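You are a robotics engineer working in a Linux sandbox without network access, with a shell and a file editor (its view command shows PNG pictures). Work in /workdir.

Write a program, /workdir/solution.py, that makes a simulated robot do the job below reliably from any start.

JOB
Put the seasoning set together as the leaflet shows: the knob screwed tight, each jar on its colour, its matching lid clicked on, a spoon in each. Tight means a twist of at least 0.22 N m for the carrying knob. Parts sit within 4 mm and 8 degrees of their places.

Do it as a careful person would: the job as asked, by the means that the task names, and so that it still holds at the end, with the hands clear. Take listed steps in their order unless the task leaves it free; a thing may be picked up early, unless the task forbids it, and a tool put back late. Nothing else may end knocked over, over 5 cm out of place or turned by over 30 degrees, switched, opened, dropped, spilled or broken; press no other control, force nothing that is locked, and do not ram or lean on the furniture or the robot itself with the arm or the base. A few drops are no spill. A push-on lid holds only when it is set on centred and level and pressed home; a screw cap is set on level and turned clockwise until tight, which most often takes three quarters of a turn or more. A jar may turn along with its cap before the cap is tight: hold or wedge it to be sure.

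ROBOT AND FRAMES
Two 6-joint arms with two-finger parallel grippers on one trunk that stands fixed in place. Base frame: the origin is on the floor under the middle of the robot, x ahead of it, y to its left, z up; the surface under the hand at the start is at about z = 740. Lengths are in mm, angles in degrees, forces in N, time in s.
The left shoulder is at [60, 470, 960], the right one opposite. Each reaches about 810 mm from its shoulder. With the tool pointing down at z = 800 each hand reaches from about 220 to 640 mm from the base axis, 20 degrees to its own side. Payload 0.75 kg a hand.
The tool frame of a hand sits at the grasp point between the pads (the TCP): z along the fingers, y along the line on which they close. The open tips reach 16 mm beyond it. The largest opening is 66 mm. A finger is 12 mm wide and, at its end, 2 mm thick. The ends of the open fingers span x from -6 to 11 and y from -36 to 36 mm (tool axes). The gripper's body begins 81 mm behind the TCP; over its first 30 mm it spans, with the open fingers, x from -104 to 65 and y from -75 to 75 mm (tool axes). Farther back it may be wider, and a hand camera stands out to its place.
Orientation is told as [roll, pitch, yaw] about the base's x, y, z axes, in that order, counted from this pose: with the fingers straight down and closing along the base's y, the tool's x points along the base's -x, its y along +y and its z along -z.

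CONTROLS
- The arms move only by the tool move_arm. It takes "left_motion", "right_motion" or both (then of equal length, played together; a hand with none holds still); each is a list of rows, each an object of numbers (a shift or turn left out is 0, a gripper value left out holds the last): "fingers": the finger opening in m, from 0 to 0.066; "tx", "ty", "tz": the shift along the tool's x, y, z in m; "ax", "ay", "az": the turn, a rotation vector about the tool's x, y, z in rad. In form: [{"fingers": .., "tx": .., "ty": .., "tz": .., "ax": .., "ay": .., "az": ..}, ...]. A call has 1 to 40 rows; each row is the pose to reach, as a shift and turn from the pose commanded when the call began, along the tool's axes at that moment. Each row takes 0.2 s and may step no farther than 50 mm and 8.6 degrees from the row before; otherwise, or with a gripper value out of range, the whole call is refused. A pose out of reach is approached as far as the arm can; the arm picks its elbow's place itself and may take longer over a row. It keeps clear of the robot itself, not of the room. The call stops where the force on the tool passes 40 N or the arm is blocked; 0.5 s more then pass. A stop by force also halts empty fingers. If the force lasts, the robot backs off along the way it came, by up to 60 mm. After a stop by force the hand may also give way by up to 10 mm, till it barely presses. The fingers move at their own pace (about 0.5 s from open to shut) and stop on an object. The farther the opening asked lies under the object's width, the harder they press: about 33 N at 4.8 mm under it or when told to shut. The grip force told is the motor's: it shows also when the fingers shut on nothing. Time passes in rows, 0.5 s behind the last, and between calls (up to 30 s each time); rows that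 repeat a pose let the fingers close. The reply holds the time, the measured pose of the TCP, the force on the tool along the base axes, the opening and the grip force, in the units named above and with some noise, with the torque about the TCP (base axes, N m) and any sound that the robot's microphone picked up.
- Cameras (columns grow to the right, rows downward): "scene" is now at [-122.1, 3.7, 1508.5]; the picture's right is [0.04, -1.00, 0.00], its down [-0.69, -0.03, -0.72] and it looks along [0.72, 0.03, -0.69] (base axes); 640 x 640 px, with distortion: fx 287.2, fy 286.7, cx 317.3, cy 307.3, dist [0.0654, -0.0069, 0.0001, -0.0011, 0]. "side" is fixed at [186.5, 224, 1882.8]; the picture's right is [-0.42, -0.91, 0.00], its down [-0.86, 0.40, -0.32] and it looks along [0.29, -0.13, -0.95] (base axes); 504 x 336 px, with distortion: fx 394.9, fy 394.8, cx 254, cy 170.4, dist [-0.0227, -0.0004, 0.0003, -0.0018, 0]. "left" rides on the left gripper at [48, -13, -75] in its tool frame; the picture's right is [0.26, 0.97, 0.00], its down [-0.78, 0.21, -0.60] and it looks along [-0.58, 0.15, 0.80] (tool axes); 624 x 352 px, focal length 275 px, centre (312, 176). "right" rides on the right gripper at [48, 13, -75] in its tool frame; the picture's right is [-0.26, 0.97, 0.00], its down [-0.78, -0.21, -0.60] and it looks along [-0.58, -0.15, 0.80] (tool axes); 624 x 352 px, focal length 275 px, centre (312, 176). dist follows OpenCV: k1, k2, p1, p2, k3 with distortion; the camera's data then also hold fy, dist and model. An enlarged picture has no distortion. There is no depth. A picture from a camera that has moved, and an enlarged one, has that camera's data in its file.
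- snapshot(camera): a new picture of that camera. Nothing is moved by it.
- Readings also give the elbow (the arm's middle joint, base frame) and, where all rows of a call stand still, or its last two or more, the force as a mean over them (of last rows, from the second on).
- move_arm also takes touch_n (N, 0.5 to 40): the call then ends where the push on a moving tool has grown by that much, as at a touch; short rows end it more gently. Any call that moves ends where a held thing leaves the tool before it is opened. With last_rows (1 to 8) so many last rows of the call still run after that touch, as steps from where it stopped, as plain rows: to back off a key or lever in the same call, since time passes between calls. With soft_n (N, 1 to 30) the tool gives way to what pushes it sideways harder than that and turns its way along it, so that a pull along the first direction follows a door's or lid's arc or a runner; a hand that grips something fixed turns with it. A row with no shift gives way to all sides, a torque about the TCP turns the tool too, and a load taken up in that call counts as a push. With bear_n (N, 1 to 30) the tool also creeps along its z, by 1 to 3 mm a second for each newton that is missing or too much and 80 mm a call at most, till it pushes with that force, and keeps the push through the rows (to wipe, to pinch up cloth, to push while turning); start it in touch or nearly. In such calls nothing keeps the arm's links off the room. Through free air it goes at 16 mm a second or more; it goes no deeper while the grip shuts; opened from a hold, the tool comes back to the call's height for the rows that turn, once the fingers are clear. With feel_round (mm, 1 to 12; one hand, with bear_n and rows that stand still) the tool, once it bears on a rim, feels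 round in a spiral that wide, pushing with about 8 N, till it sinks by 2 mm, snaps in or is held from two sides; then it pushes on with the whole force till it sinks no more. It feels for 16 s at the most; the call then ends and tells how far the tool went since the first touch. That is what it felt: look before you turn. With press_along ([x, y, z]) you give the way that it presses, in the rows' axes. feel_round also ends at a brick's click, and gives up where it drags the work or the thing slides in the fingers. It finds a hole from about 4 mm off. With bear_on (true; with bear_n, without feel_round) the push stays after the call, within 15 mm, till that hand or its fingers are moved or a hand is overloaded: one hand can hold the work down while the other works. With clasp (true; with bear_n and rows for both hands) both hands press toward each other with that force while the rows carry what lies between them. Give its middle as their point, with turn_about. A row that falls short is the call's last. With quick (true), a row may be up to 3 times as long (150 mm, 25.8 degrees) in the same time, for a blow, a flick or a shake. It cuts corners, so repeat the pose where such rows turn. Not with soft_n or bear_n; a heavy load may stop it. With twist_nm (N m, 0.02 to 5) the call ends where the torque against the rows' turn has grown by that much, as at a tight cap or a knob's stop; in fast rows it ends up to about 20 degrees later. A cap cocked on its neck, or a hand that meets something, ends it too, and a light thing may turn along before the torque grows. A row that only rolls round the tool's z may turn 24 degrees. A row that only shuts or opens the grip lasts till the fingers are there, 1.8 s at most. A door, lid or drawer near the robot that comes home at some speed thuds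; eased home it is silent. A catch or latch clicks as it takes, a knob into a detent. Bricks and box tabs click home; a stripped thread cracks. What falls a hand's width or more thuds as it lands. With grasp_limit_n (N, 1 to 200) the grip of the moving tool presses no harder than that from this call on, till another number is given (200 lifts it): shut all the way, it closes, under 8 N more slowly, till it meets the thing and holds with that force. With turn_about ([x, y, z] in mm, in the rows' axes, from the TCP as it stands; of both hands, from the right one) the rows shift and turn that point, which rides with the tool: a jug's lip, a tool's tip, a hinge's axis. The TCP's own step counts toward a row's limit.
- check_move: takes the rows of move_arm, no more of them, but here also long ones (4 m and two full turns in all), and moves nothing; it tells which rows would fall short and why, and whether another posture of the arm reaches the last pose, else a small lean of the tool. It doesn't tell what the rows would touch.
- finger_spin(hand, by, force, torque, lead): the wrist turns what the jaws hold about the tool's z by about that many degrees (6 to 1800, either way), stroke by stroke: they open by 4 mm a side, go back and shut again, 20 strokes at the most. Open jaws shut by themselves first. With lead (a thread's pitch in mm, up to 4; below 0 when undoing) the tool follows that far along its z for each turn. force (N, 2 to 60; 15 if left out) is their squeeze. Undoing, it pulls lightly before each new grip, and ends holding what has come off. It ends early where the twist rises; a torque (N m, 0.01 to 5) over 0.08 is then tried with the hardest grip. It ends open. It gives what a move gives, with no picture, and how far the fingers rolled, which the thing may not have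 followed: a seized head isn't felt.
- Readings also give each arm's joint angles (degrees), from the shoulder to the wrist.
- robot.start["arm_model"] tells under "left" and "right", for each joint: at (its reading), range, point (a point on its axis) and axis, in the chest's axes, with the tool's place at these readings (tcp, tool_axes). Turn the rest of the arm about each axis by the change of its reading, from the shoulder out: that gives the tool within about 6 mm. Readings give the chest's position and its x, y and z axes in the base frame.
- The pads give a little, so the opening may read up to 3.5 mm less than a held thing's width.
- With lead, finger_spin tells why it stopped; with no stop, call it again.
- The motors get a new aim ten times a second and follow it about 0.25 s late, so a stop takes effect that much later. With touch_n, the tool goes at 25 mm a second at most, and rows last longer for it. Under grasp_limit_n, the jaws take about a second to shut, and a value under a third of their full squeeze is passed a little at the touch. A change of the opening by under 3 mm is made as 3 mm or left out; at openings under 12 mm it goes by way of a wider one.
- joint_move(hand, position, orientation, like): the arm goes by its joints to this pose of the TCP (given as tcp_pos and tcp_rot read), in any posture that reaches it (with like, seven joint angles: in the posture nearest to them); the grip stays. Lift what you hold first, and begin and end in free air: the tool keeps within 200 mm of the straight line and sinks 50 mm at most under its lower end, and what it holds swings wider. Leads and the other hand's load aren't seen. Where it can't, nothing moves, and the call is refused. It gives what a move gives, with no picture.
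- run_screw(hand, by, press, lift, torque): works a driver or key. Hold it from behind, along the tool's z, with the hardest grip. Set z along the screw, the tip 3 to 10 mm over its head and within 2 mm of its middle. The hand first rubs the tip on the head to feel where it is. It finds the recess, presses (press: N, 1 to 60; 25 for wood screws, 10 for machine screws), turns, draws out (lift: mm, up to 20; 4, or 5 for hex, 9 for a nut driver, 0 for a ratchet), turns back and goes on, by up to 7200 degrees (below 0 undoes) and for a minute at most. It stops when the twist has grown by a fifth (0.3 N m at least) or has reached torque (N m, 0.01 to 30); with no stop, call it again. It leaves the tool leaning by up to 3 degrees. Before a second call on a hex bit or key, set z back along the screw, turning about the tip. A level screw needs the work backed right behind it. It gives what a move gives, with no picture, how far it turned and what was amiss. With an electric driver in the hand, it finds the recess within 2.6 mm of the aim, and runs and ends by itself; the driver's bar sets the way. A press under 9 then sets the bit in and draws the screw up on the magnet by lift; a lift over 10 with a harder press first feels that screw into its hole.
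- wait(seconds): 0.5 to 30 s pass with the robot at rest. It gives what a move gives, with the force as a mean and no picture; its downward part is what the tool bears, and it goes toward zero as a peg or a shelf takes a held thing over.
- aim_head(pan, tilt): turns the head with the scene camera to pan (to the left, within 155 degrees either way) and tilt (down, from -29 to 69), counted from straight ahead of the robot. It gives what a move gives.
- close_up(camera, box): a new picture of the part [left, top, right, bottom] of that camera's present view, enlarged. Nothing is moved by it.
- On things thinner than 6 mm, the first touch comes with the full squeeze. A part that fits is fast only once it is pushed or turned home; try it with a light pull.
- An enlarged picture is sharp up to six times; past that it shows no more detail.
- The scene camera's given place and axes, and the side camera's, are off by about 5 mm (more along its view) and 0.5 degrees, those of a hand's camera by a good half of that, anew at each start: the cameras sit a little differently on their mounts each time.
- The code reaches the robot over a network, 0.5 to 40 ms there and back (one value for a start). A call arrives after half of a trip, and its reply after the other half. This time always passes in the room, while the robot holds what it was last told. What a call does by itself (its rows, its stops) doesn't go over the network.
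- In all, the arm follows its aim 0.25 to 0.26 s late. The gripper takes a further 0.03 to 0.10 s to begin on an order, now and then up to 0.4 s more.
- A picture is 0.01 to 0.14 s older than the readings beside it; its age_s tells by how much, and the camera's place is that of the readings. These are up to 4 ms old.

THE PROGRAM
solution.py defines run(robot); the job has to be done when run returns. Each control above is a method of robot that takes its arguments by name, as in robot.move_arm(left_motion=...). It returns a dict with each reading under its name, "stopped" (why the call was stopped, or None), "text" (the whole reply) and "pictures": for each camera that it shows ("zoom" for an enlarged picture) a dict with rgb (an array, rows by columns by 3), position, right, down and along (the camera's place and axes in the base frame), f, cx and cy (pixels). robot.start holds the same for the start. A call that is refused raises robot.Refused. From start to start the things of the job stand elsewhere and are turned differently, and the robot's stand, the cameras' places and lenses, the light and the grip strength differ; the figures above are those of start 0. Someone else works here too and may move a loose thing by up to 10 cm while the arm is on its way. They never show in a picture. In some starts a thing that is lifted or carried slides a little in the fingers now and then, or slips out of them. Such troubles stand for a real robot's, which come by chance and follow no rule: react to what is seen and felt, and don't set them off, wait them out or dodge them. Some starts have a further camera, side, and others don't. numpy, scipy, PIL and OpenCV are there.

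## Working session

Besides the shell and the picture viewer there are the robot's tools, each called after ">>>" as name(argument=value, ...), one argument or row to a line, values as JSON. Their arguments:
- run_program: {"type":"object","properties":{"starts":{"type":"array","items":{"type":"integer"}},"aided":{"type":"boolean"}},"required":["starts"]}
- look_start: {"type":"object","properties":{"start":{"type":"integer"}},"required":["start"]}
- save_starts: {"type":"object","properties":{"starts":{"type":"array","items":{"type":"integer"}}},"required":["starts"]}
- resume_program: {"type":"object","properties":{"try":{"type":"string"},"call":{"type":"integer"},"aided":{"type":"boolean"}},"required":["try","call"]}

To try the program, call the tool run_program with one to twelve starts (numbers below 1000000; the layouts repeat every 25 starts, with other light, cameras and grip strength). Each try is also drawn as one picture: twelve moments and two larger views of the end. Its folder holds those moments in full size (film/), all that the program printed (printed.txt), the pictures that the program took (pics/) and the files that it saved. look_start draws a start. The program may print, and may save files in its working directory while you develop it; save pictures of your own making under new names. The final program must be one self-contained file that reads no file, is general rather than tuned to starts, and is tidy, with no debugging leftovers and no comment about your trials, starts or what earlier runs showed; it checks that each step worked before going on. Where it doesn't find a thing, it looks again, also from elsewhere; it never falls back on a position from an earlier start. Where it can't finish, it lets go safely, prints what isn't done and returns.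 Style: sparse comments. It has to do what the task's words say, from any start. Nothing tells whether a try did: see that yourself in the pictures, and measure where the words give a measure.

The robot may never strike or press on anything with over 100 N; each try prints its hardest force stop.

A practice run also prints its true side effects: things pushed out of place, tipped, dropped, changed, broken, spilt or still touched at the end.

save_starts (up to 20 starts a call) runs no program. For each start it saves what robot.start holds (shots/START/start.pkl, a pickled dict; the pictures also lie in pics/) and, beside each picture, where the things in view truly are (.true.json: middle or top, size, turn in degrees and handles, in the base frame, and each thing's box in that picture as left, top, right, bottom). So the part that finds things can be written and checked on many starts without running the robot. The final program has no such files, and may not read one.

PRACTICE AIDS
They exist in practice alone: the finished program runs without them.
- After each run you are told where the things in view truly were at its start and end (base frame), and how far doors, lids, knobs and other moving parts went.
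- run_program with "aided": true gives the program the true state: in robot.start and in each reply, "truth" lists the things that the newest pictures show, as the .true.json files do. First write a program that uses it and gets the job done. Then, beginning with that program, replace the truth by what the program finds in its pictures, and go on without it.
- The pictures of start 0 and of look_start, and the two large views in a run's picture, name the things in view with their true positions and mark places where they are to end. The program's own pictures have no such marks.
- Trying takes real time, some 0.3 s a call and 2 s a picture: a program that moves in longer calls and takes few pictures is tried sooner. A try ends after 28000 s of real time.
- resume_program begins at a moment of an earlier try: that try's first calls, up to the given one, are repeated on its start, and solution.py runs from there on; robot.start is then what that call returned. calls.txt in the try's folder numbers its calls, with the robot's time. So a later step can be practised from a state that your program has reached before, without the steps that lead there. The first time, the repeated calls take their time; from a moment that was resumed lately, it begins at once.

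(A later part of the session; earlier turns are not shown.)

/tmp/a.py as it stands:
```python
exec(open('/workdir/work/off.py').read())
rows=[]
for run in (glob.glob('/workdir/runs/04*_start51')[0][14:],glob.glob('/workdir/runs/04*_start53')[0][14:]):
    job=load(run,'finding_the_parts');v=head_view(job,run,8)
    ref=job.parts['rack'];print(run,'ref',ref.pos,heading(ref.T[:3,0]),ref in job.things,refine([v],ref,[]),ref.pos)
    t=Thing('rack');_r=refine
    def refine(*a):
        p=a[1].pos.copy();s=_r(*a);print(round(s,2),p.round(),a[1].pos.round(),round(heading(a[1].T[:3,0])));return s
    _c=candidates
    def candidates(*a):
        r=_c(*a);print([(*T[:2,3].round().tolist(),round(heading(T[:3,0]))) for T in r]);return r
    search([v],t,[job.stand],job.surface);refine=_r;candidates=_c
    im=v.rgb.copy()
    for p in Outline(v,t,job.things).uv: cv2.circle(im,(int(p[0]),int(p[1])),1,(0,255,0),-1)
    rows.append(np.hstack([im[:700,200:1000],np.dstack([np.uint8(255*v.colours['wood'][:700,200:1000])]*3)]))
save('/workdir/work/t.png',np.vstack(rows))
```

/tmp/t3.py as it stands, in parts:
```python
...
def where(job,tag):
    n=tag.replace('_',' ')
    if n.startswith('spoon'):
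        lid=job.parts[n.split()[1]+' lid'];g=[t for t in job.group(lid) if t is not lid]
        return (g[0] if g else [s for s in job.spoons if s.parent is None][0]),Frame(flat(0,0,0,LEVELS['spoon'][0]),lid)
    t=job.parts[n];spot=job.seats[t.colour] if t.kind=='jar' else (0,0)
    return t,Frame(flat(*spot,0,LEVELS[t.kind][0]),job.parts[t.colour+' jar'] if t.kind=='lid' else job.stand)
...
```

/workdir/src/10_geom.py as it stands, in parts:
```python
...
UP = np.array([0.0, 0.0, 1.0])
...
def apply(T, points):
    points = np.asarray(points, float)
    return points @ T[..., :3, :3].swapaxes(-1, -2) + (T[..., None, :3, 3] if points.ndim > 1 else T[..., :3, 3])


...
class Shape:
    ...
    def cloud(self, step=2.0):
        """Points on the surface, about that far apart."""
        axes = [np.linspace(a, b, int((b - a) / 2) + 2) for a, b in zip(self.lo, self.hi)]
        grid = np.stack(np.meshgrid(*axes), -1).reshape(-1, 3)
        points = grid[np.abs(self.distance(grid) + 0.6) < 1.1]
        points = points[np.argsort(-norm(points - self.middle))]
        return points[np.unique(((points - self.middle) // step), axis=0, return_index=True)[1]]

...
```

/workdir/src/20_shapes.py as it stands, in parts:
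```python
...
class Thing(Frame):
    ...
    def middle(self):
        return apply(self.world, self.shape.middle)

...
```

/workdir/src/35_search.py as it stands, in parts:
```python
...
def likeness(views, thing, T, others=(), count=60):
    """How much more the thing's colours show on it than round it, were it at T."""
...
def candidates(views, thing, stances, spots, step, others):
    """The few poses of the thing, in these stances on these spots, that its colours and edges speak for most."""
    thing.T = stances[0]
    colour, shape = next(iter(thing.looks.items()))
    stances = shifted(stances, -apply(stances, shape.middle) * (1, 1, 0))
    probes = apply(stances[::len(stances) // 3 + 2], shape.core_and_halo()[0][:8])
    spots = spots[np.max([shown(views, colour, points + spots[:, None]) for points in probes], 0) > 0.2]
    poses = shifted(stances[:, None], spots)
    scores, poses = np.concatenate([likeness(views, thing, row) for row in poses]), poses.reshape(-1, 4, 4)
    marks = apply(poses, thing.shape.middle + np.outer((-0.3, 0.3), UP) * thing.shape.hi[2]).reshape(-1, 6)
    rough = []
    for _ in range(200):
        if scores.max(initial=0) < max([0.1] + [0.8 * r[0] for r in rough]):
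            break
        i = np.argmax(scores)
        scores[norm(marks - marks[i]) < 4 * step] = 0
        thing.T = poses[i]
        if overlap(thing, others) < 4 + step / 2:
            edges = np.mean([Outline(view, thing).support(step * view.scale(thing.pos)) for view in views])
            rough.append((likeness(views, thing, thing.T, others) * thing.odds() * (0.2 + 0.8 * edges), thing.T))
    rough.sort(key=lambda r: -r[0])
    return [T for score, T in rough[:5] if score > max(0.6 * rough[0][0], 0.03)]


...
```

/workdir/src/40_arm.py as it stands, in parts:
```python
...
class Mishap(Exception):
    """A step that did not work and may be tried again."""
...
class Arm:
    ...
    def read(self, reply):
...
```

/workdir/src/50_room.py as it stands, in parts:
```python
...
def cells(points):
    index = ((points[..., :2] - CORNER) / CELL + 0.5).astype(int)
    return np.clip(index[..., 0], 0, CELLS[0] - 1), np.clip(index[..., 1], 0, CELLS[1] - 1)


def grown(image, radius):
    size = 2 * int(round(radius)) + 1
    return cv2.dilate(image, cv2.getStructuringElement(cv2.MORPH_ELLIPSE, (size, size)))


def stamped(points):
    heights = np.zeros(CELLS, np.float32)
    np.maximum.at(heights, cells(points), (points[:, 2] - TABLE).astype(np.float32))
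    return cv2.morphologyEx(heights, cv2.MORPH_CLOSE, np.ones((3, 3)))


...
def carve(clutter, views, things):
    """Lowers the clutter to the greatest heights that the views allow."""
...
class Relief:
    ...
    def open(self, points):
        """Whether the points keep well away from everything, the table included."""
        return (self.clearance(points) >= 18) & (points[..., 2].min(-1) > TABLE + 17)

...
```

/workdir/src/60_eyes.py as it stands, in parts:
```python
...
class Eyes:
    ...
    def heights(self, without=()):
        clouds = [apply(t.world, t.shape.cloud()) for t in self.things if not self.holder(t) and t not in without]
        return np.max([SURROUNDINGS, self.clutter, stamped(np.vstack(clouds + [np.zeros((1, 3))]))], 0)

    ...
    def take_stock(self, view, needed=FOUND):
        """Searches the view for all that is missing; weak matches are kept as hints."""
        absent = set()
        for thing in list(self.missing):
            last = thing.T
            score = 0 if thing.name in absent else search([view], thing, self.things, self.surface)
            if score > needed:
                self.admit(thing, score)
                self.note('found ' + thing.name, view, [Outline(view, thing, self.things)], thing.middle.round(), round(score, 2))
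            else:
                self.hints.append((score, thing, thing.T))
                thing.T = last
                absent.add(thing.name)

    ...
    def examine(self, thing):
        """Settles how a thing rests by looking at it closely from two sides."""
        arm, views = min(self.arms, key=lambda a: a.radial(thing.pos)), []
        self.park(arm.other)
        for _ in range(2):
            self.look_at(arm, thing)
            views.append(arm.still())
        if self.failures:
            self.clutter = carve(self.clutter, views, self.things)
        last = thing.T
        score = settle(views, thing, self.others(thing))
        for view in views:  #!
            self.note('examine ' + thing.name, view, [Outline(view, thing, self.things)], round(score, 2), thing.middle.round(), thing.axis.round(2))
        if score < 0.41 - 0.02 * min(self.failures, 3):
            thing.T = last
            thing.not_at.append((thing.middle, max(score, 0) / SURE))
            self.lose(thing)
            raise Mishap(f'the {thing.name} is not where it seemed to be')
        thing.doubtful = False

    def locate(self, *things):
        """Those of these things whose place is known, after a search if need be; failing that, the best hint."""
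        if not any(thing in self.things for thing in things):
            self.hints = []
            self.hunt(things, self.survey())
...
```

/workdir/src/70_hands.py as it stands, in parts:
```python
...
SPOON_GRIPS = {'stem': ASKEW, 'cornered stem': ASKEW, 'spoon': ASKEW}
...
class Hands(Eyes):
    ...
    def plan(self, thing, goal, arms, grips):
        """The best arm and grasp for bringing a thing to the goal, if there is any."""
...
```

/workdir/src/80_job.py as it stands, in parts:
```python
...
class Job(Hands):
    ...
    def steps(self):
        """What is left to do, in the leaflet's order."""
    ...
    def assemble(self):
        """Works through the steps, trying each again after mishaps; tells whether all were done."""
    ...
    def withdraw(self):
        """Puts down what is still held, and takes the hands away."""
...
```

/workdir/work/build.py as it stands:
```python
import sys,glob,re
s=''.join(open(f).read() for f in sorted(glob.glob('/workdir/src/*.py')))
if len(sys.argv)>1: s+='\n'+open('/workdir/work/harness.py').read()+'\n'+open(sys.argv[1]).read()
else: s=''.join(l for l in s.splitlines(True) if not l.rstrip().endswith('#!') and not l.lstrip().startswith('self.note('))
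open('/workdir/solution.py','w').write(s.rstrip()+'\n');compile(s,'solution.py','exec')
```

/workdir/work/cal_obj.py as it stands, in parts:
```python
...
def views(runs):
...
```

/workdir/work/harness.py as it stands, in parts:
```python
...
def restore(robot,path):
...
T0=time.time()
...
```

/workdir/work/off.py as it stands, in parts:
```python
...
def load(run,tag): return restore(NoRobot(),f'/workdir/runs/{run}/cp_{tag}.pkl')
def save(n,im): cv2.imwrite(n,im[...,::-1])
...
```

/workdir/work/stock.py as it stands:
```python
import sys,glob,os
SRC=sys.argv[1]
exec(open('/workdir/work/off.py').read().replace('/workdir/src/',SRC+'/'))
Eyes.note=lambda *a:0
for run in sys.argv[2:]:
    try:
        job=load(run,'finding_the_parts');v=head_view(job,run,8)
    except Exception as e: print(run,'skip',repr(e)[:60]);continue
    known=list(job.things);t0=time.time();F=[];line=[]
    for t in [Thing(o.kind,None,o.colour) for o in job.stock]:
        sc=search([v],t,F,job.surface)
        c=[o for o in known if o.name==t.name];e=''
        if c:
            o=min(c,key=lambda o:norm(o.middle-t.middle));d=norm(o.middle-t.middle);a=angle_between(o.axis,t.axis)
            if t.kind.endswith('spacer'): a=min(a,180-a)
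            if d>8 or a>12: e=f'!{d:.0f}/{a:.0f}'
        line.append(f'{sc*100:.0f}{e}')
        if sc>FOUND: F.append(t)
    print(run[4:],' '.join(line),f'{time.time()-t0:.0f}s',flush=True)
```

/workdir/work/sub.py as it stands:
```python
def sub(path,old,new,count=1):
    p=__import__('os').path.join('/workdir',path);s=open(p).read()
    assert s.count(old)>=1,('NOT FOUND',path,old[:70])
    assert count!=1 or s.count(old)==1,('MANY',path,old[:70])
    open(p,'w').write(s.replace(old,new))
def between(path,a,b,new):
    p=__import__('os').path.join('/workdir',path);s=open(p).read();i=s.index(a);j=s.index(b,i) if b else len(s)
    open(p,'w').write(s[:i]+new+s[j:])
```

View /workdir/work/t.png

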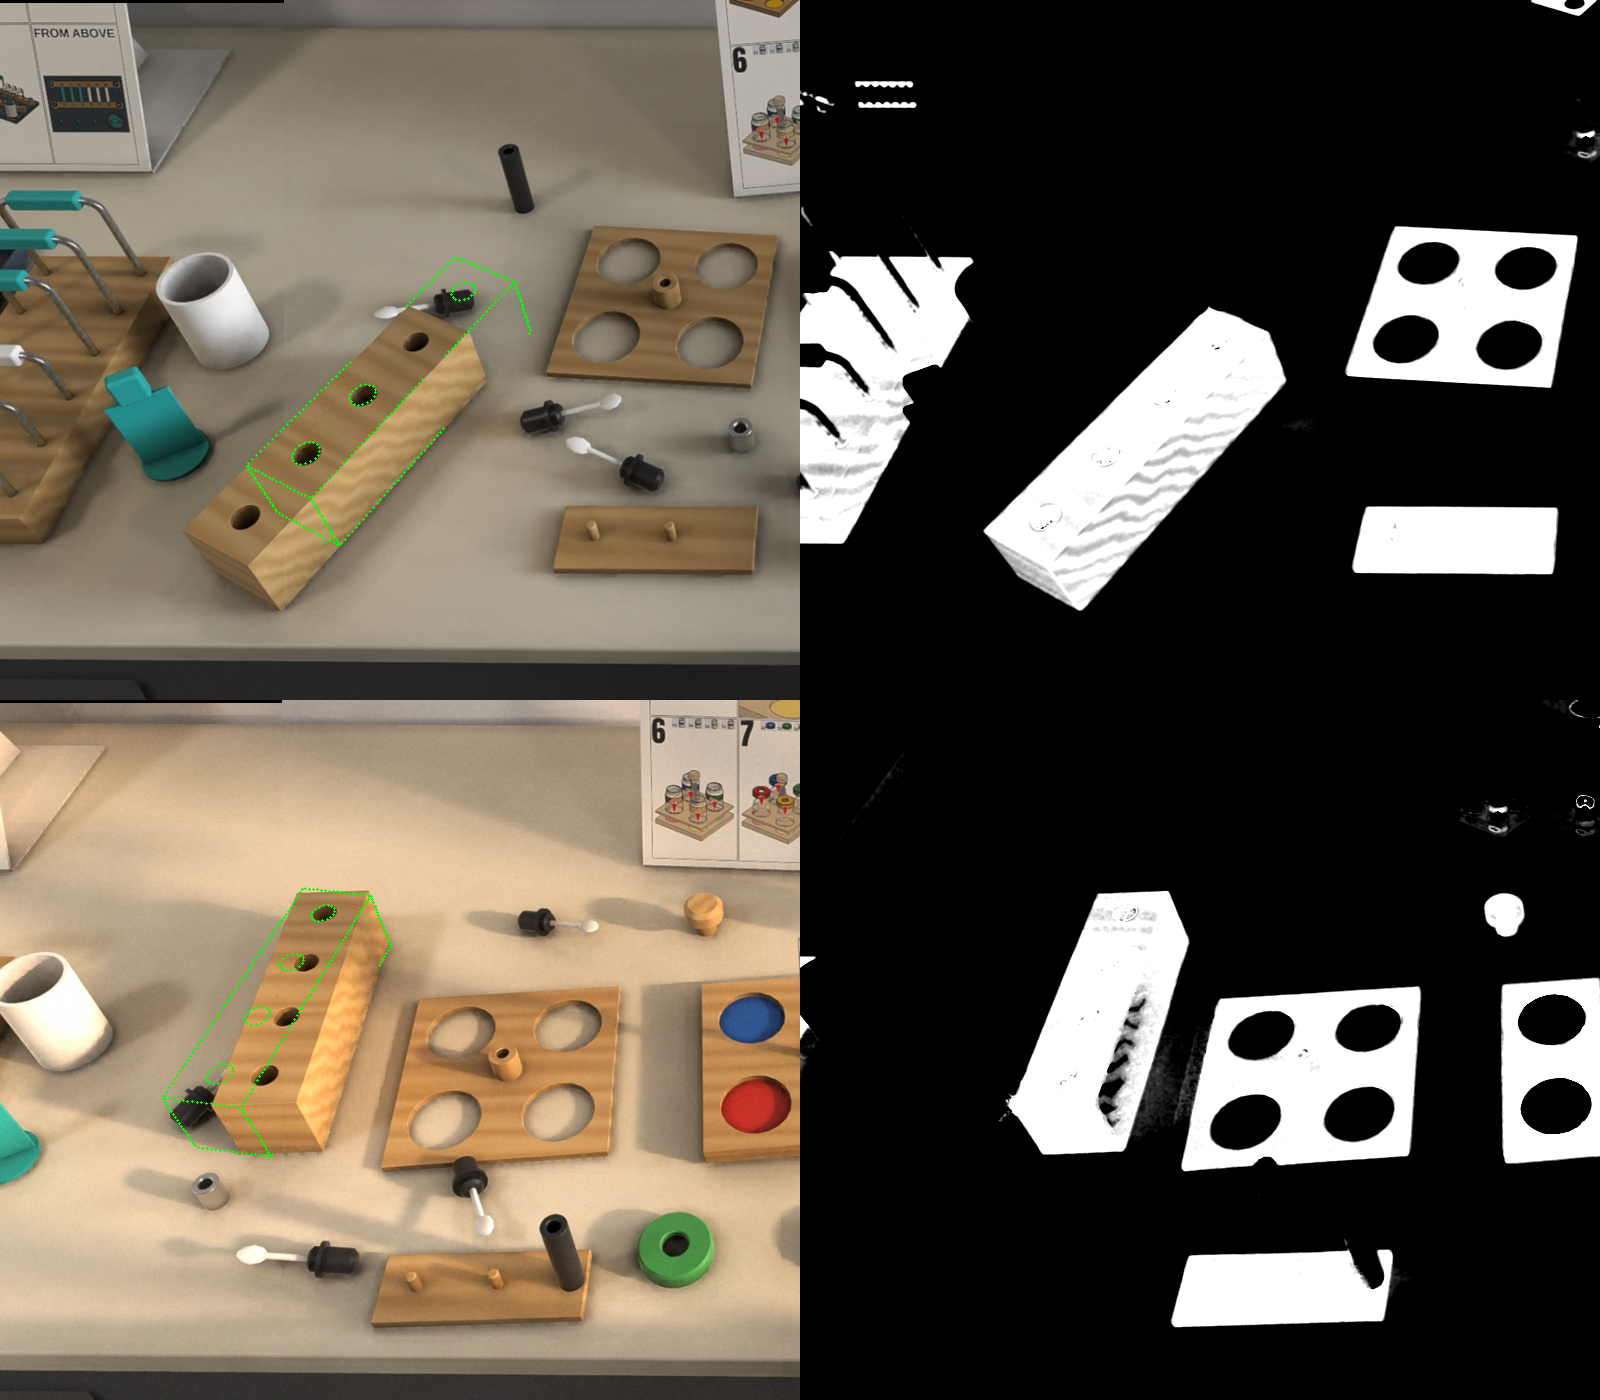

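```bash
cd /workdir && python3 - <<'E'
import sys;sys.path.insert(0,'/workdir/work')
from sub import *
sub('src/35_search.py','''    marks = apply(poses, thing.shape.middle''','''    best = np.argsort(-scores)[:3000]
    scores[best] = likeness(views, thing, poses[best], count=400)
    marks = apply(poses, thing.shape.middle''')
E
python3 /tmp/a.py
R1=$(cd runs; ls -d 054* 046* 044* | tr '\n' ' '); R2=$(cd runs; ls -d 04[1-3]* | tr '\n' ' ')
(python3 work/stock.py /workdir/src $R2 > /tmp/new2.txt 2>&1 &) ; timeout 560 python3 work/stock.py /workdir/src $R1 > /tmp/new.txt 2>&1; cat /tmp/new.txt /tmp/new2.txt
```

```text
042_start51 ref [447.23 380.92 740.  ] 73.13035762647004 True 0.17140600261812994 [445.34 381.24 739.93]
[(364.0, 397.0, 150), (389.0, 389.0, 155), (347.0, 381.0, 150)]
0.66 [364. 396. 739.] [364. 396. 739.] 155
0.66 [364. 396. 739.] [364. 396. 739.] 155
0.66 [364. 396. 739.] [364. 396. 739.] 155
042_start53 ref [502.57 429.63 739.08] -177.5158125218379 True 0.6210843638696648 [503.03 429.86 738.63]
[(499.0, 431.0, 175), (440.0, 431.0, 20), (524.0, 440.0, 0), (415.0, 431.0, 20), (482.0, 448.0, 10)]
0.62 [502. 429. 739.] [503. 430. 739.] -178
0.22 [444. 438. 740.] [444. 437. 740.] 22
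0.61 [502. 429. 739.] [503. 430. 739.] 2
0.2 [413. 427. 740.] [413. 428. 740.] 20
0.61 [502. 429. 739.] [503. 430. 739.] 2
start102 78 60 69 80 82 81 79 80 69 65 66 71 80 76 73 68 68 58 69 22s
start84 76 65 72 84 82 82 82 81 72 65 71 70 78 75 71 69 53 34!165/21 69 23s
start86 78 66 69 74 81 83 78 81 72 66 72 72 80 72 73 73 72 47 67 18s
start87 79 65 73 84 81 79 80 80 77 68 69 70 75 75 70 68 33!516/100 33!516/100 51 28s
start88 78 68 71 82 80 82 81 79 66 60 71 69 81 76 73 70 67 66 70 20s
start89 79 67 71 84 81 81 78 79 71 69 71 69 76 76 71 67 38!427/88 38!427/88 72 21s
start76 77 66 73 84 81 81 80 80 70 63 71 68 82 75 73 69 66 60 77 24s
start78 78 66 70 78 79 83 84 82 70 59 67 55 75 75 72 70 69 51 68 23s
start79 79 66 71 84 79 79 77 80 70 67 70 68 83 73 73 71 67 60 69 23s
start81 80 65 71 80 82 82 76 80 68 60 20!157/0 69 76 62 68 60 59 43 75 27s
start82 78!82/0 66 71 79 79 80 78 79 72 64 64 63 77 73 73 71 70 67 66 18s
start83 76 69 70 83 79 78 78 81 76 60 69 66 78 74 69 65 60 48 73 22s
start100 78 66 73 80 78 79 77 79 75 58 64 70 76 74 67 64 52!163/117 49 75 23s
start101 77 66!19/0 71 84 79 80 80 80 75 59 71 69 83 74 68 67 64 63 76 28s
start103 78 64 71 76 79 79 80 82 77 65 66 64 71 75 71 71 71 49 73 24s
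start104 78 67 70 83 81 82 78 80 68 63 69 66 79 73 73 69 69 62 67 23s
start106 78 65 68 80 83 83 80 81 62 63 30!10/179 66 75 63 66 60 59 36!494/100 69 29s
start85 79 69 71 84 80 78 78 81 73 65 71 68 82 73 74 69 63 43!225/158 64 28s
start50 79 65 72 80 79 79 78 79 75 57 64 68 76 73 70 63 56 50 77 24s
start52 77 63 71 80 82 80 80 81 73 65 68 73 82 76 73 67 66 52 68 24s
start55 78 77 72 80 80 83 83 83 76 67 68 67 82 74 75 75 74 68 39!103/89 19s
start61 79 65 70 73 81 83 78 81 65 61 71 71 81 71 72 71 71 46 67 19s
start63 78 66 71 83 81 80 81 81 69 62 66 67 80 77 74 72 71 67 67 19s
start64 77!66/0 67 69 83 81 79 75 78 69 63 66 65 80 74 68 67 43!809/159 43!809/159 73 23s
start51 75 66!85/0 71 82 79 81 78 80 69 59 68 64 81 76 66 65 64 64 68 26s
start53 79 62 69 79 79 80 80 80 76 58 62 60 75 71 71 63 62 38!438/62 75 22s
start54 80 68 72 85 82 81 77 82 72 66 71 71 81 74 73 70 69 64 72 23s
start56 79 65 72 83 82 80 82 80 68 65 26 70 74 66 68 62 61 42 71 27s
start57 78 67 72 83 79 78 79 79 74 70 68 64 75 76 73 71 70 65 77 20s
start58 79 64 72 82 77 81 77 80 71 65 65 70 76 75 69 68 60 55 71 21s
start59 75 65 71 83 81 80 81 81 71 60 68!3/15 67 81 73 70 67 52!9/7 35!247/128 70 23s
start60 79 62 72 84 82 80 78 79 70 60 68 65 78 73 75 71 62 55 73 24s
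start62 79 66 72 85 80 82 79 82 78 68 68 68 80 76 71 71 39!241/153 39!241/153 43!437/23 28s
start75 78 68 71 82 82 81 78 80 75 59 64 67 77 73 71 70 64 33!84/101 68 24s
start77 78 62 69 80 81 80 81 81 68 64 61 72 79 77 74 69 66 47 73 29s
start80 78 79 71 81 81 81 81 81 67 65 65 60 81 75 76 74 72 67 69 19s
```

```bash
cd /workdir && cat > work/e22.py <<'E'
def experiment(robot):
    job=restore(robot,'/workdir/runs/054_start100/cp_spoon_green_jar.pkl')
    _s=search
    def blind(views,*a):
        s=_s(views,*a);return s*(.6 if views[0].camera is job.head and not seen else 1)
    seen=[];globals()['search']=blind
    print([t.middle.round() for t in job.locate(*job.missing)],job.robot.n);seen.append(1)
    done=job.assemble();job.withdraw();print('done' if done else [n for n,_ in job.steps()],f'real {time.time()-T0:.0f}')
E
python3 work/build.py work/e22.py; sed -n '930,935p' runs/054_start100/calls.txt; wc -l runs/054_start100/calls.txt; grep -c -i refus runs/054_start100/calls.txt
```

```text
930 1557.9 s move_arm
931 1558.8 s move_arm
932 1560.3 s move_arm
933 1560.3 s snapshot
934 1564.4 s move_arm
935 1569.0 s move_arm
1302 runs/054_start100/calls.txt
0
```

>>> resume_program(
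  try="054_start100",
  call=933,
  aided=true,
)

```text
start 100: the program ran to its end; ended at 1952 s after 228 calls; force stops 0; side effects: none; picture: runs/055_start100/film.png
truly, at the start (base frame, mm): seasoning stand base middle [511.0, -15.0, 815.0], turned -89.0 degrees; short spacer middle [308.0, -146.0, 751.0], turned -127.0 degrees; jar guard middle [517.0, 187.0, 754.0], turned -4.0 degrees; long spacer middle [343.0, -76.0, 775.0], turned 94.0 degrees; red spoon jar middle [432.0, -365.0, 775.0], turned 132.0 degrees; stopper spoon middle [563.0, 540.0, 755.0], turned -12.0 degrees; yellow spoon jar middle [343.0, 2.0, 775.0], turned 177.0 degrees; stopper spoon middle [420.0, 459.0, 756.0], turned 104.0 degrees; green spoon jar middle [683.0, -83.0, 775.0], turned -24.0 degrees; stopper spoon middle [633.0, 348.0, 756.0], turned -24.0 degrees; blue spoon jar middle [622.0, -203.0, 775.0], turned -167.0 degrees; stopper spoon middle [675.0, 294.0, 755.0], turned -111.0 degrees; carrying knob middle [375.0, 78.0, 756.0], turned -19.0 degrees; red jar lid middle [525.0, -178.0, 747.0], turned 104.0 degrees; yellow jar lid middle [331.0, -388.0, 747.0], turned -106.0 degrees; green jar lid middle [637.0, -342.0, 747.0], turned 119.0 degrees
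truly, at the end (base frame, mm): seasoning stand base middle [398.0, -110.0, 815.0], turned -90.0 degrees; short spacer middle [398.0, -110.0, 769.0], turned -135.0 degrees; jar guard middle [398.0, -109.0, 794.0], turned -91.0 degrees; long spacer middle [398.0, -110.0, 843.0], turned 77.0 degrees; red spoon jar middle [356.0, -67.0, 788.0], turned -22.0 degrees; stopper spoon middle [440.0, -67.0, 813.0], turned -58.0 degrees; yellow spoon jar middle [354.0, -151.0, 788.0], turned 165.0 degrees; stopper spoon middle [355.0, -67.0, 813.0], turned 94.0 degrees; green spoon jar middle [440.0, -152.0, 788.0], turned -46.0 degrees; stopper spoon middle [440.0, -152.0, 813.0], turned -147.0 degrees; blue spoon jar middle [440.0, -67.0, 788.0], turned 6.0 degrees; stopper spoon middle [354.0, -151.0, 813.0], turned -21.0 degrees; carrying knob middle [398.0, -110.0, 894.0], turned -65.0 degrees; red jar lid middle [356.0, -67.0, 821.0], turned -180.0 degrees; yellow jar lid middle [354.0, -151.0, 821.0], turned 44.0 degrees; green jar lid middle [440.0, -152.0, 821.0], turned -167.0 degrees
[array([563., 544., 752.])] 978
Trouble with spoon in the blue jar: the spoon cannot be taken where it is.
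  [982] Trouble with spoon in the blue jar: the spoon can be neither taken nor pushed.
  [995] Trouble with spoon in the blue jar: the spoon can be neither taken nor pushed.
  [1008] Trouble with spoon in the blue jar: the spoon can be neither taken nor pushed.
  [1021] Trouble with spoon in the blue jar: the spoon can be neither taken nor pushed.
  [1034] Trouble with spoon in the blue jar: the spoon can be neither taken nor pushed.
  [1049] Trouble with spoon in the blue jar: the spoon can be neither taken nor pushed.
  [1064] Trouble with spoon in the blue jar: the spoon can be neither taken nor pushed.
  [1077] done real 1314
```

```bash
cd /workdir && cut -c1-170 runs/055_start100/log.txt | head -90; cat > /tmp/a.py <<'E'
exec(open('/workdir/work/off.py').read())
ims=[]
for tag in ('rec1','rec3','rec5','rec8'):
    job=load('055_start100',tag)
    h=job.heights();cl=job.clutter
    im=np.dstack([np.clip(cl*1.6+50*(cl>0),0,255),np.clip((h-cl)*1.2+120*(h>cl),0,255),0*cl]).astype(np.uint8)
    sp=[s for s in job.spoons if s.parent is None][0]
    i,j=cells(apply(sp.world,sp.shape.cloud()));im[i,j,2]=255
    i,j=cells(np.array([563,560.]));ims.append(cv2.resize(im[i-80:i+80,j-80:j+80][::-1,::-1],None,fx=2.5,fy=2.5,interpolation=0))
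    print(tag,sp.middle,sp.axis,job.clutter[cells(apply(sp.world,np.outer(np.arange(-20,100,10),UP)))])
save('/workdir/work/t.png',np.hstack(ims))
E
python3 /tmp/a.py
```

```text
   true stand [ 398. -110.  -90.] est [ 397.2 -108.6]
[944] hunt [ 380. -360.  752.]
[946] hunt [ 500. -120.  752.]
[949] hunt [360. 220. 752.]
[951] hunt [580. 400. 752.]
[954] hunt [ 380. -260.  752.]
[956] hunt [400. -20. 752.]
[959] hunt [420. 380. 752.]
[962] hunt [ 480. -380.  752.]
[964] hunt [ 320. -400.  752.]
[967] hunt [600. 520. 752.]
[969] hunt [360. 200. 752.]
[971] hunt [560. 320. 752.]
[974] hunt [ 760. -260.  752.]
[977] hunt [360. 260. 752.]
[978] hint spoon [563. 544. 752.] 0.42
[982] examine spoon 0.57 0.43 [565. 542. 750.] [-0.25 -0.95 -0.2 ]
[982] examine spoon 0.12 0.43 [565. 542. 750.] [-0.25 -0.95 -0.2 ]
[982] fetch spoon None
** FAILED Mishap('the spoon cannot be taken where it is')
** recover
== rec1 call 982 t=1675.8 real=1068 incalls=58
[995] examine spoon 0.59 0.49 [564. 543. 751.] [-0.26 -0.95 -0.17]
[995] examine spoon 0.1 0.49 [564. 543. 751.] [-0.26 -0.95 -0.17]
[995] fetch spoon None
[995] nudge spoon inf left [[-0.71, 0.0, -0.71], [549.82, 542.81, 757.85]] [40.  0.  0.] [10.  0.  0.]
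** FAILED Mishap('the spoon can be neither taken nor pushed')
** recover
== rec2 call 995 t=1692.2 real=1087 incalls=70
[1008] examine spoon 0.59 0.48 [564. 543. 750.] [-0.25 -0.95 -0.17]
[1008] examine spoon 0.4 0.48 [564. 543. 750.] [-0.25 -0.95 -0.17]
[1008] fetch spoon None
[1008] nudge spoon inf left [[-0.71, 0.0, -0.71], [550.17, 542.86, 757.85]] [40.  0.  0.] [10.  0.  0.]
** FAILED Mishap('the spoon can be neither taken nor pushed')
** recover
== rec3 call 1008 t=1711.4 real=1107 incalls=84
[1021] examine spoon 0.57 0.46 [565. 543. 749.] [-0.25 -0.95 -0.17]
[1021] examine spoon 0.42 0.46 [565. 543. 749.] [-0.25 -0.95 -0.17]
[1021] fetch spoon None
[1021] nudge spoon inf left [[-0.71, 0.0, -0.71], [550.38, 542.59, 757.79]] [40.  0.  0.] [10.  0.  0.]
** FAILED Mishap('the spoon can be neither taken nor pushed')
** recover
== rec4 call 1021 t=1730.3 real=1128 incalls=97
[1034] examine spoon 0.57 0.45 [563. 543. 752.] [-0.28 -0.96 -0.1 ]
[1034] examine spoon 0.24 0.45 [563. 543. 752.] [-0.28 -0.96 -0.1 ]
[1034] fetch spoon None
[1034] nudge spoon inf left [[-0.71, 0.0, -0.71], [548.19, 542.63, 757.58]] [40.  0.  0.] [10.  0.  0.]
** FAILED Mishap('the spoon can be neither taken nor pushed')
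** recover
== rec5 call 1034 t=1749.7 real=1148 incalls=110
[1047] examine spoon 0.61 0.46 [565. 543. 750.] [-0.25 -0.95 -0.19]
[1047] examine spoon 0.43 0.46 [565. 543. 750.] [-0.25 -0.95 -0.19]
[1047] fetch spoon None
[1047] relocate spoon left spoon 46.8
[1049] sight spoon 0.7 [-2.2  2.5 -1. ]
[1049] nudge spoon inf left [[-0.71, 0.0, -0.71], [548.31, 545.18, 758.14]] [40.  0.  0.] [10.  0.  0.]
** FAILED Mishap('the spoon can be neither taken nor pushed')
** recover
== rec6 call 1049 t=1774.5 real=1171 incalls=125
[1062] examine spoon 0.57 0.48 [564. 543. 750.] [-0.25 -0.95 -0.17]
[1062] examine spoon 0.22 0.48 [564. 543. 750.] [-0.25 -0.95 -0.17]
[1062] fetch spoon None
[1062] relocate spoon left spoon 46.6
[1064] sight spoon 0.66 [-1.7  1.6  0.6]
[1064] nudge spoon inf left [[-0.71, 0.0, -0.71], [548.46, 544.31, 757.85]] [40.  0.  0.] [10.  0.  0.]
** FAILED Mishap('the spoon can be neither taken nor pushed')
** recover
== rec7 call 1064 t=1795.2 real=1192 incalls=139
[1077] examine spoon 0.66 0.46 [562. 545. 749.] [-0.26 -0.95 -0.17]
[1077] examine spoon 0.14 0.46 [562. 545. 749.] [-0.26 -0.95 -0.17]
[1077] fetch spoon None
[1077] nudge spoon inf left [[-0.71, 0.0, -0.71], [547.85, 544.58, 757.83]] [40.  0.  0.] [10.  0.  0.]
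** FAILED Mishap('the spoon can be neither taken nor pushed')
** recover
== rec8 call 1077 t=1812.3 real=1212 incalls=151
[1090] examine spoon 0.61 0.46 [565. 543. 749.] [-0.26 -0.95 -0.18]
[1090] examine spoon 0.15 0.46 [565. 543. 749.] [-0.26 -0.95 -0.18]
[1090] fetch spoon None
[1090] relocate spoon left spoon 47.9
[1093] sight spoon 0.73 [-2.7 -0.6 -1.4]
[1095] sight spoon 0.69 [ 0.2 -0.   0.4]
[1098] gripped spoon 16.6 [ 0.8 -0.3  1.4]
[1100] hold spoon 0.65 [-1.4  1.2 -0.8  0.7  0.  -0. ] [0.83 0.67]
[1103] hold spoon 0.79 [-0.2 -0.   0.  -0.  -0.1  0. ] [0.97 0.79]
[1107] fetch spoon None
[1107] for handover left stem 0.6 [-0.26  0.13 -0.96]
[1109] sight spoon 0.72 [-1.7  0.8 -4.7]
[1113] gripped spoon 2.9 [-0.   1.  -0.7]
[1115] hold spoon 0.59 [-0.6  0.3 -0.3  0.3  0.2  0. ] [0.8  0.67]
[1115] handover spoon 6.1 [[0.21, -0.79, -0.57], [340.0, -60.0, 1060.0]] [ 0.36  0.69 -0.63] [-0.17  0.   -0.98]
rec1 [564.59 542.37 749.63] [-0.25 -0.95 -0.2 ] [70. 70. 40. 30. 30. 30. 40. 40. 50. 40.  0.  0.]
rec3 [564.49 542.86 750.  ] [-0.25 -0.95 -0.17] [ 0. 10. 30. 30. 30. 30. 40. 40. 50. 40.  0.  0.]
rec5 [563.39 542.63 752.45] [-0.28 -0.96 -0.1 ] [ 0. 10. 30. 30. 30. 30. 40. 40. 40. 30.  0.  0.]
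rec8 [562.43 544.58 749.05] [-0.26 -0.95 -0.17] [ 0. 10. 30. 30. 30. 30. 40. 40. 50. 30.  0.  0.]
```

View /workdir/work/t.png

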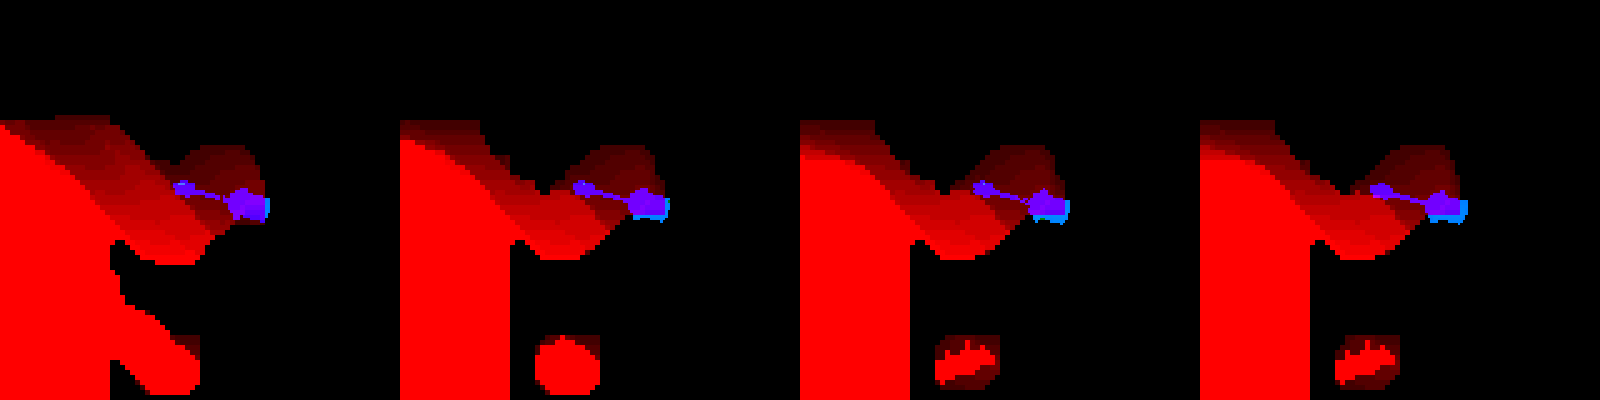

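```bash
cd /workdir && python3 - <<'E'
import sys;sys.path.insert(0,'/workdir/work')
from sub import *
f='src/60_eyes.py'
sub(f,'''        if self.failures:
            self.clutter = carve(self.clutter, views, self.things)
        last = thing.T
''','''        last = thing.T
''')
sub(f,'''            raise Mishap(f'the {thing.name} is not where it seemed to be')
        thing.doubtful = False
''','''            raise Mishap(f'the {thing.name} is not where it seemed to be')
        thing.doubtful = False
        if self.failures:
            # Low clutter right beside the thing is most likely the thing itself, or a shadow.
            beside = grown(stamped(apply(thing.world, thing.shape.cloud())), 7 + 3 * min(self.failures, 3)) > 0
            self.clutter = carve(np.where(beside & (self.clutter < 55), 0, self.clutter), views, self.things)
''')
E
cat > /tmp/a.py <<'E'
exec(open('/workdir/work/off.py').read())
run='055_start100'
job=load(run,'rec1');sp=[s for s in job.spoons if s.parent is None][0]
for job.failures in (1,2,3):
    beside = grown(stamped(apply(sp.world, sp.shape.cloud())), 7 + 3 * min(job.failures, 3)) > 0
    job.clutter = carve(np.where(beside & (job.clutter < 55), 0, job.clutter), [], job.things) if 0 else np.where(beside & (job.clutter < 55), 0, job.clutter)
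    p=job.plan(sp,None,job.arms,SPOON_GRIPS);print(job.clutter.dtype,p and (p.cost,p.grip))
E
python3 /tmp/a.py; cat src/40_arm.py
```

```text
float32 (np.float64(9.81460624244293), 'stem')
float32 (np.float64(6.634428650050125), 'stem')
float32 (np.float64(6.323282661577245), 'stem')
# ---------------------------------------------------------------- the arms

UPPER_ARM, FOREARM, HAND, ELBOW_BEND = 305.9, 300.0, 199.7, 11.31
LOWEST, HIGHEST = np.array([[-100, -98, 28, -125, 11, -168], [100, 68.5, 165, 125, 121, 168]], float)
SAG = np.array([0, 0.118, 0.086, 0.6, 0.38, 0])           # degrees per N m of the arm's own weight
GIVE = np.array([0, 0.27, 0.25, 2.0, 1.0, 0])             # degrees per N m of a load
FRICTION = np.array([0.13, 0.65, 0.33, 0.1, 0.15, 0.18])  # degrees by which a joint trails its aim
TOOL_DOWN = np.diag([-1.0, 1.0, -1.0])
WIDE = 66.0


class Mishap(Exception):
    """A step that did not work and may be tried again."""


def eased(count):
    """Fractions of a way that start and end gently, about `count` at full pace."""
    steps = np.ones(int(np.ceil(max(count - 1, 0))) + 2)
    steps[[0, -1]] = 0.6, 0.4
    return np.cumsum(steps) / steps.sum()


def gripper_points(width):
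    keel = PALM.cloud(4.0)[np.abs(PALM.cloud(4.0)[:, 1]) < 4] * (1, 0, 1)
    rim = list(itertools.product((-25, 22), range(-75, 76, 10), [-81]))
    fingers = [shape.cloud(6.0) + (0, side * width / 2, 0) for side, shape in FINGERS.items()]
    return np.vstack([PALM.cloud(10.0), np.unique(keel[keel[:, 2] > -125], axis=0), rim] + fingers)


class Arm:
    """One arm. Its joints q are the true ones: the readings plus calibrated offsets."""

    def __init__(self, robot, side):
        self.robot, self.side, self.sign = robot, side, 1 if side == 'left' else -1
        self.shoulder = np.array([60, 470 * self.sign, 960.0])
        self.offset, self.bias, self.way, self.load = np.zeros(6), np.zeros(6), np.zeros(6), 0.0
        self.tool, self.held, self.hold, self.parked, self.clicked = Frame(pose()), None, None, False, False
        self.fingers, self.unreached = {s: Frame(pose(), self.tool, FINGERS[s]) for s in FINGERS}, []
        self.body = [Frame(pose(), self.tool, PALM), *self.fingers.values()]
        self.read(robot.start)
        self.mount = inv(self.tool.T) @ camera_pose(robot.start['pictures'][side])
        self.camera = Frame(self.mount.copy(), self.tool)
        self.resume()

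    def links(self, q):
        """The tool's pose, the joints' axes, the wrist and the elbow."""
        A = rot(2, q[..., 0])
        B = A @ rot(1, q[..., 1] + q[..., 2])
        C = B @ rot(2, q[..., 3])
        R = C @ rot(1, q[..., 4]) @ rot(2, q[..., 5])
        elbow = self.shoulder + (A @ rot(1, q[..., 1] + ELBOW_BEND))[..., 2] * UPPER_ARM
        wrist = elbow + B[..., 2] * FOREARM
        axes = A[..., 2], A[..., 1], A[..., 1], B[..., 2], C[..., 1], R[..., 2]
        return pose(wrist + R[..., 2] * HAND, R), axes, wrist, elbow

    def radial(self, points):
        return norm((points - self.shoulder)[..., :2])

    def fk(self, q):
        return self.links(q)[0]

    def ik(self, T, stretch=605.5):
        R = T[..., :3, :3]
        w = T[..., :3, 3] - R[..., 2] * HAND - self.shoulder
        d = np.clip(norm(w), np.abs(w[..., 2]) + 20, stretch)
        bend = np.arccos(np.clip((d * d - UPPER_ARM ** 2 - FOREARM ** 2) / (2 * UPPER_ARM * FOREARM), -1, 1))
        lean = np.arccos(w[..., 2] / d) - np.arctan2(FOREARM * np.sin(bend), UPPER_ARM + FOREARM * np.cos(bend))
        M = (rot(2, heading(w)) @ rot(1, (lean + bend) / DEG)).swapaxes(-1, -2) @ R
        return np.stack([heading(w), lean / DEG - ELBOW_BEND, bend / DEG + ELBOW_BEND, heading(M[..., 2]),
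                         np.arccos(np.clip(M[..., 2, 2], -1, 1)) / DEG,
                         np.arctan2(M[..., 2, 1], -M[..., 2, 0]) / DEG], -1)

    def reaches(self, T):
        q, wrist = self.ik(T), apply(T, (0, 0, -HAND))
        clear_of_body = (wrist[..., 0] > 170 + 50 * ramp(wrist[..., 2], 1020, 980)) | (self.sign * wrist[..., 1] > 300)
        return np.all((q > LOWEST) & (q < HIGHEST), -1) & clear_of_body

    def balks(self, T):
        """How often the arm has stopped short of poses like these."""
        marks = (0, 0, 0), (60, 0, -100), (-60, 0, -100)
        return sum(norm(apply(T, marks) - apply(aim, marks)).max(-1) < 50 for aim in self.unreached)

    def droop(self, q):
        T, axes, wrist, elbow = self.links(q)
        pivots = self.shoulder, self.shoulder, elbow, wrist, wrist, wrist

        def torques(point):
            return np.array([np.cross(UP, point - pivot) @ axis for pivot, axis in zip(pivots, axes)]) * 9.81e-3

        own = 0.9 * (torques(elbow) + torques(wrist)) * (0, 1, 1, 0, 0, 0) + 0.8 * torques(apply(T, (-8, 0, -100)))
        return SAG * own + GIVE * self.load * torques(T[:3, 3])

    def read(self, reply):
        roll, pitch, yaw = reply[self.side + '_tcp_rot']
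        reading = pose(reply[self.side + '_tcp_pos'], rot(2, yaw) @ rot(1, pitch) @ rot(0, roll) @ TOOL_DOWN)
        self.q = self.ik(reading, 605.9) + self.offset
        self.tool.T = self.fk(self.q)
        self.width, self.twist = reply[self.side + '_gripper_width'], -reading[:3, 2] @ reply[self.side + '_ft_torque']
        self.clicked |= any(sound in str(reply.get('heard')) for sound in ('click', 'snap'))
        for s, finger in self.fingers.items():
            finger.T = pose((0, s * self.width / 2, 0))
        return reply

    def adjust(self, offset):
        change, self.offset = offset - self.offset, offset
        self.q, self.goal, self.wish = self.q + change, self.goal + change, self.wish + change
        self.tool.T = self.fk(self.q)

    def aim_for(self, q):
        return self.fk(q - self.offset - self.droop(q) + FRICTION * self.way + self.bias)

    def resume(self):
        """Takes up from where the arm stands, after a call that left its command unknown."""
        self.goal, self.wish, self.synced = self.q, self.q + self.bias, False
        self.aim = self.aim_for(self.q)

    def sync(self):
        """Makes the robot's commanded pose known again by an absolute move."""
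        aim = self.aim_for(self.goal)
        turn = Rotation.from_matrix(aim[:3, :3] @ TOOL_DOWN).as_euler('xyz', degrees=True)
        like = np.insert(self.goal * [-self.sign, 1, 1, -self.sign, 1, -self.sign], 2, 0)
        try:
            self.read(self.robot.joint_move(hand=self.side, position=aim[:3, 3].tolist(), orientation=turn.tolist(),
                                            like=like.tolist()))
            self.aim, self.synced = aim, True
        except self.robot.Refused:
            pass

    def send(self, aims, width=None, **options):
        """Commands these poses in one call; tells what cut it short, if anything did."""
        rows = []
        for aim in aims:
            twist = to_twist(inv(self.aim) @ aim) * [1e-3, 1e-3, 1e-3, 1, 1, 1]
            rows.append(dict(zip(('tx', 'ty', 'tz', 'ax', 'ay', 'az'), twist.tolist())))
            if width is not None:
                rows[-1]['fingers'] = float(np.clip(width, 0, WIDE)) / 1000
        reply = self.read(self.robot.move_arm(**{self.side + '_motion': rows}, **options))
        self.aim, self.parked = aims[-1], False
        short = next((key for key in reply if 'out of reach' in key), None)
        if short:
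            self.unreached.append(self.aim)
        stopped = reply['stopped'] or short
        if stopped:
            self.load = max(self.load, 0)
            self.resume()
        return stopped

    def follow(self, path, width=None):
        """Runs through joint positions, aiming so as to make up for sag and friction."""
        aims = [self.aim]
        for q in path:
            change = q + self.bias - self.wish
            self.way = np.where(np.abs(change) > 0.015, np.sign(change), self.way)
            self.goal, self.wish, last = q, q + self.bias, aims[-1]
            step = to_twist(inv(last) @ self.aim_for(q))
            parts = int(max(norm(step[:3]) / 48, norm(step[3:]) / DEG / 8.3)) + 1
            aims += [last @ from_twist(step * (k + 1) / parts) for k in range(parts)]
        aims = aims[1:]
        while aims:
            count = next((k for k, aim in enumerate(aims[:40]) if norm(to_twist(inv(self.aim) @ aim)[3:]) > 2.7), 40)
            stopped = self.send(aims[:count], width)
            if stopped or norm((self.aim_for(self.q) - self.aim)[:3, 3]) > 25:
                self.resume()
                self.sync()
                raise Mishap(f'the {self.side} arm did not get through: {stopped or "it fell short"}')
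            aims = aims[count:]

    def straight(self, q, end, pace=30.0):
        """Joint positions that lead the tool from q to a pose in a straight line."""
        start = self.fk(q)
        step = to_twist(inv(start) @ end)
        count = max(norm(step[:3]) / pace, norm(step[3:]) / DEG / (pace / 5))
        path = self.ik(np.array([start @ from_twist(step * s) for s in eased(count)]), 601)
        return list(np.clip(q + wrap(path - q), LOWEST - (9, 1, 9, 40, 99, 2), HIGHEST + (9, 1, 9, 40, 0, 2)))

    def swing(self, a, b):
        """Joint positions from a to b, each joint at an even pace; a gentle one if a thing is carried."""
        poses = self.fk(np.linspace(a, b, 13))
        steps = np.array([to_twist(inv(p) @ r) for p, r in zip(poses, poses[1:])])
        count = 12 * max(norm(steps[:, :3]).max() / 42, norm(steps[:, 3:]).max() / DEG / 7.5, abs(b[2] - a[2]) / 100)
        return [a + (b - a) * s for s in eased(count * (2.4 if self.held else 1))]

    def move(self, T, pace=30.0, width=None):
        self.follow(self.straight(self.goal, T, pace), width)

    def lift(self, by, pace=15.0, aside=0):
        self.move(shifted(self.fk(self.goal), by * UP + aside), pace)

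    def roll(self, to, pace, **options):
        """Turns the last joint alone to that angle; tells why it stopped, if it did."""
        turn = to - self.goal[5]
        aims = self.aim @ flat(0, 0, turn * eased(abs(turn) / pace), 0)
        self.goal, self.wish = self.goal + np.eye(6)[5] * turn, self.wish + np.eye(6)[5] * turn
        return self.send(aims, **options)

    def press(self, force):
        """Pushes straight down by aiming beyond the goal as far as that force would bend the arm."""
        start, end, aims = self.load, -force / 9.81, []
        for self.load in start + (end - start) * eased(3 * abs(end - start)):
            aims.append(self.aim_for(self.goal))
        return self.send(aims)

    def miss(self, point=(0, 0, 10)):
        return apply(self.tool.T, point) - apply(self.fk(self.goal), point)

    def trim(self, point=(0, 0, 10), gain=0.7):
        """Lets waist, shoulder and wrist make up, in the next move, for what the point now misses."""
        joints = [0, 1, 4]
        nudged = apply(self.fk(self.goal + np.eye(6)[joints]), point) - apply(self.fk(self.goal), point)
        miss = np.maximum(self.miss(point), (-9, -9, -3))
        change = np.linalg.solve(nudged @ nudged.T + 0.3 * np.eye(3), nudged @ -miss)
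        self.bias[joints] += np.clip(gain * change, -1.5, 1.5)

    def rest(self):
        """Stops pressing: aims at where the tool is."""
        self.goal, self.wish, self.way = self.q, self.q + self.bias, np.zeros(6)
        self.follow([self.goal])

    def grip(self, width):
        self.send([self.aim], width)
        for _ in range(3):
            before = self.width
            if abs(before - width) < 2.5:
                break
            self.send([self.aim])
            if abs(self.width - before) < 0.4:
                break

    def view(self, points=None, zoom=2.5):
        """A picture from the hand camera, enlarged round the points if any are given."""
        if points is None:
            picture = self.robot.snapshot(camera=self.side)['pictures'][self.side]
        else:
            P = apply(inv(self.camera.world), points)
            box = crop(P[:, :2] / np.maximum(P[:, 2:], 20) * 275 + (312, 176), (624, 352), zoom)
            picture = self.robot.close_up(camera=self.side, box=box)['pictures']['zoom']
        return View(picture, self.camera, [*self.fingers.values(), *self.other.body])

    def view_from(self, T, picture=None):
        """A view that stays where it is, with the tool at T; blank if no picture is given."""
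        tool = Frame(T.copy())
        picture = picture or {'rgb': np.zeros((352, 624, 3)), 'f': 275, 'cx': 312, 'cy': 176}
        return View(picture, Frame(self.camera.T, tool), [Frame(f.T, tool, f.shape) for f in self.fingers.values()])

    def still(self):
        picture = self.view().picture
        return self.view_from(self.tool.T, picture)

    def outline(self, T, width, held=True):
        """Points on the gripper, the forearm and what is held, for these tool poses."""
        parts = [gripper_points(width)]
        if held and self.held:
            parts.append(apply(self.held.T, self.held.shape.cloud(7.0)))
        _, _, wrist, elbow = self.links(self.ik(T))
        line = wrist[..., None, :] + (elbow - wrist)[..., None, :] * np.linspace(0, 1, 16)[:, None]
        forearm = [line + corner for corner in itertools.product((-25, 25), (-25, 25), (-40, 30))]
        return np.concatenate([apply(T, np.vstack(parts)), line - 40 * UP] + forearm, -2)

    def gap(self, points):
        """How near each set of points comes to this arm, up to 40 mm."""
        tree = cKDTree(self.outline(self.tool.T, self.width))
        return np.minimum(tree.query(points, distance_upper_bound=40)[0].min(-1), 40)
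```

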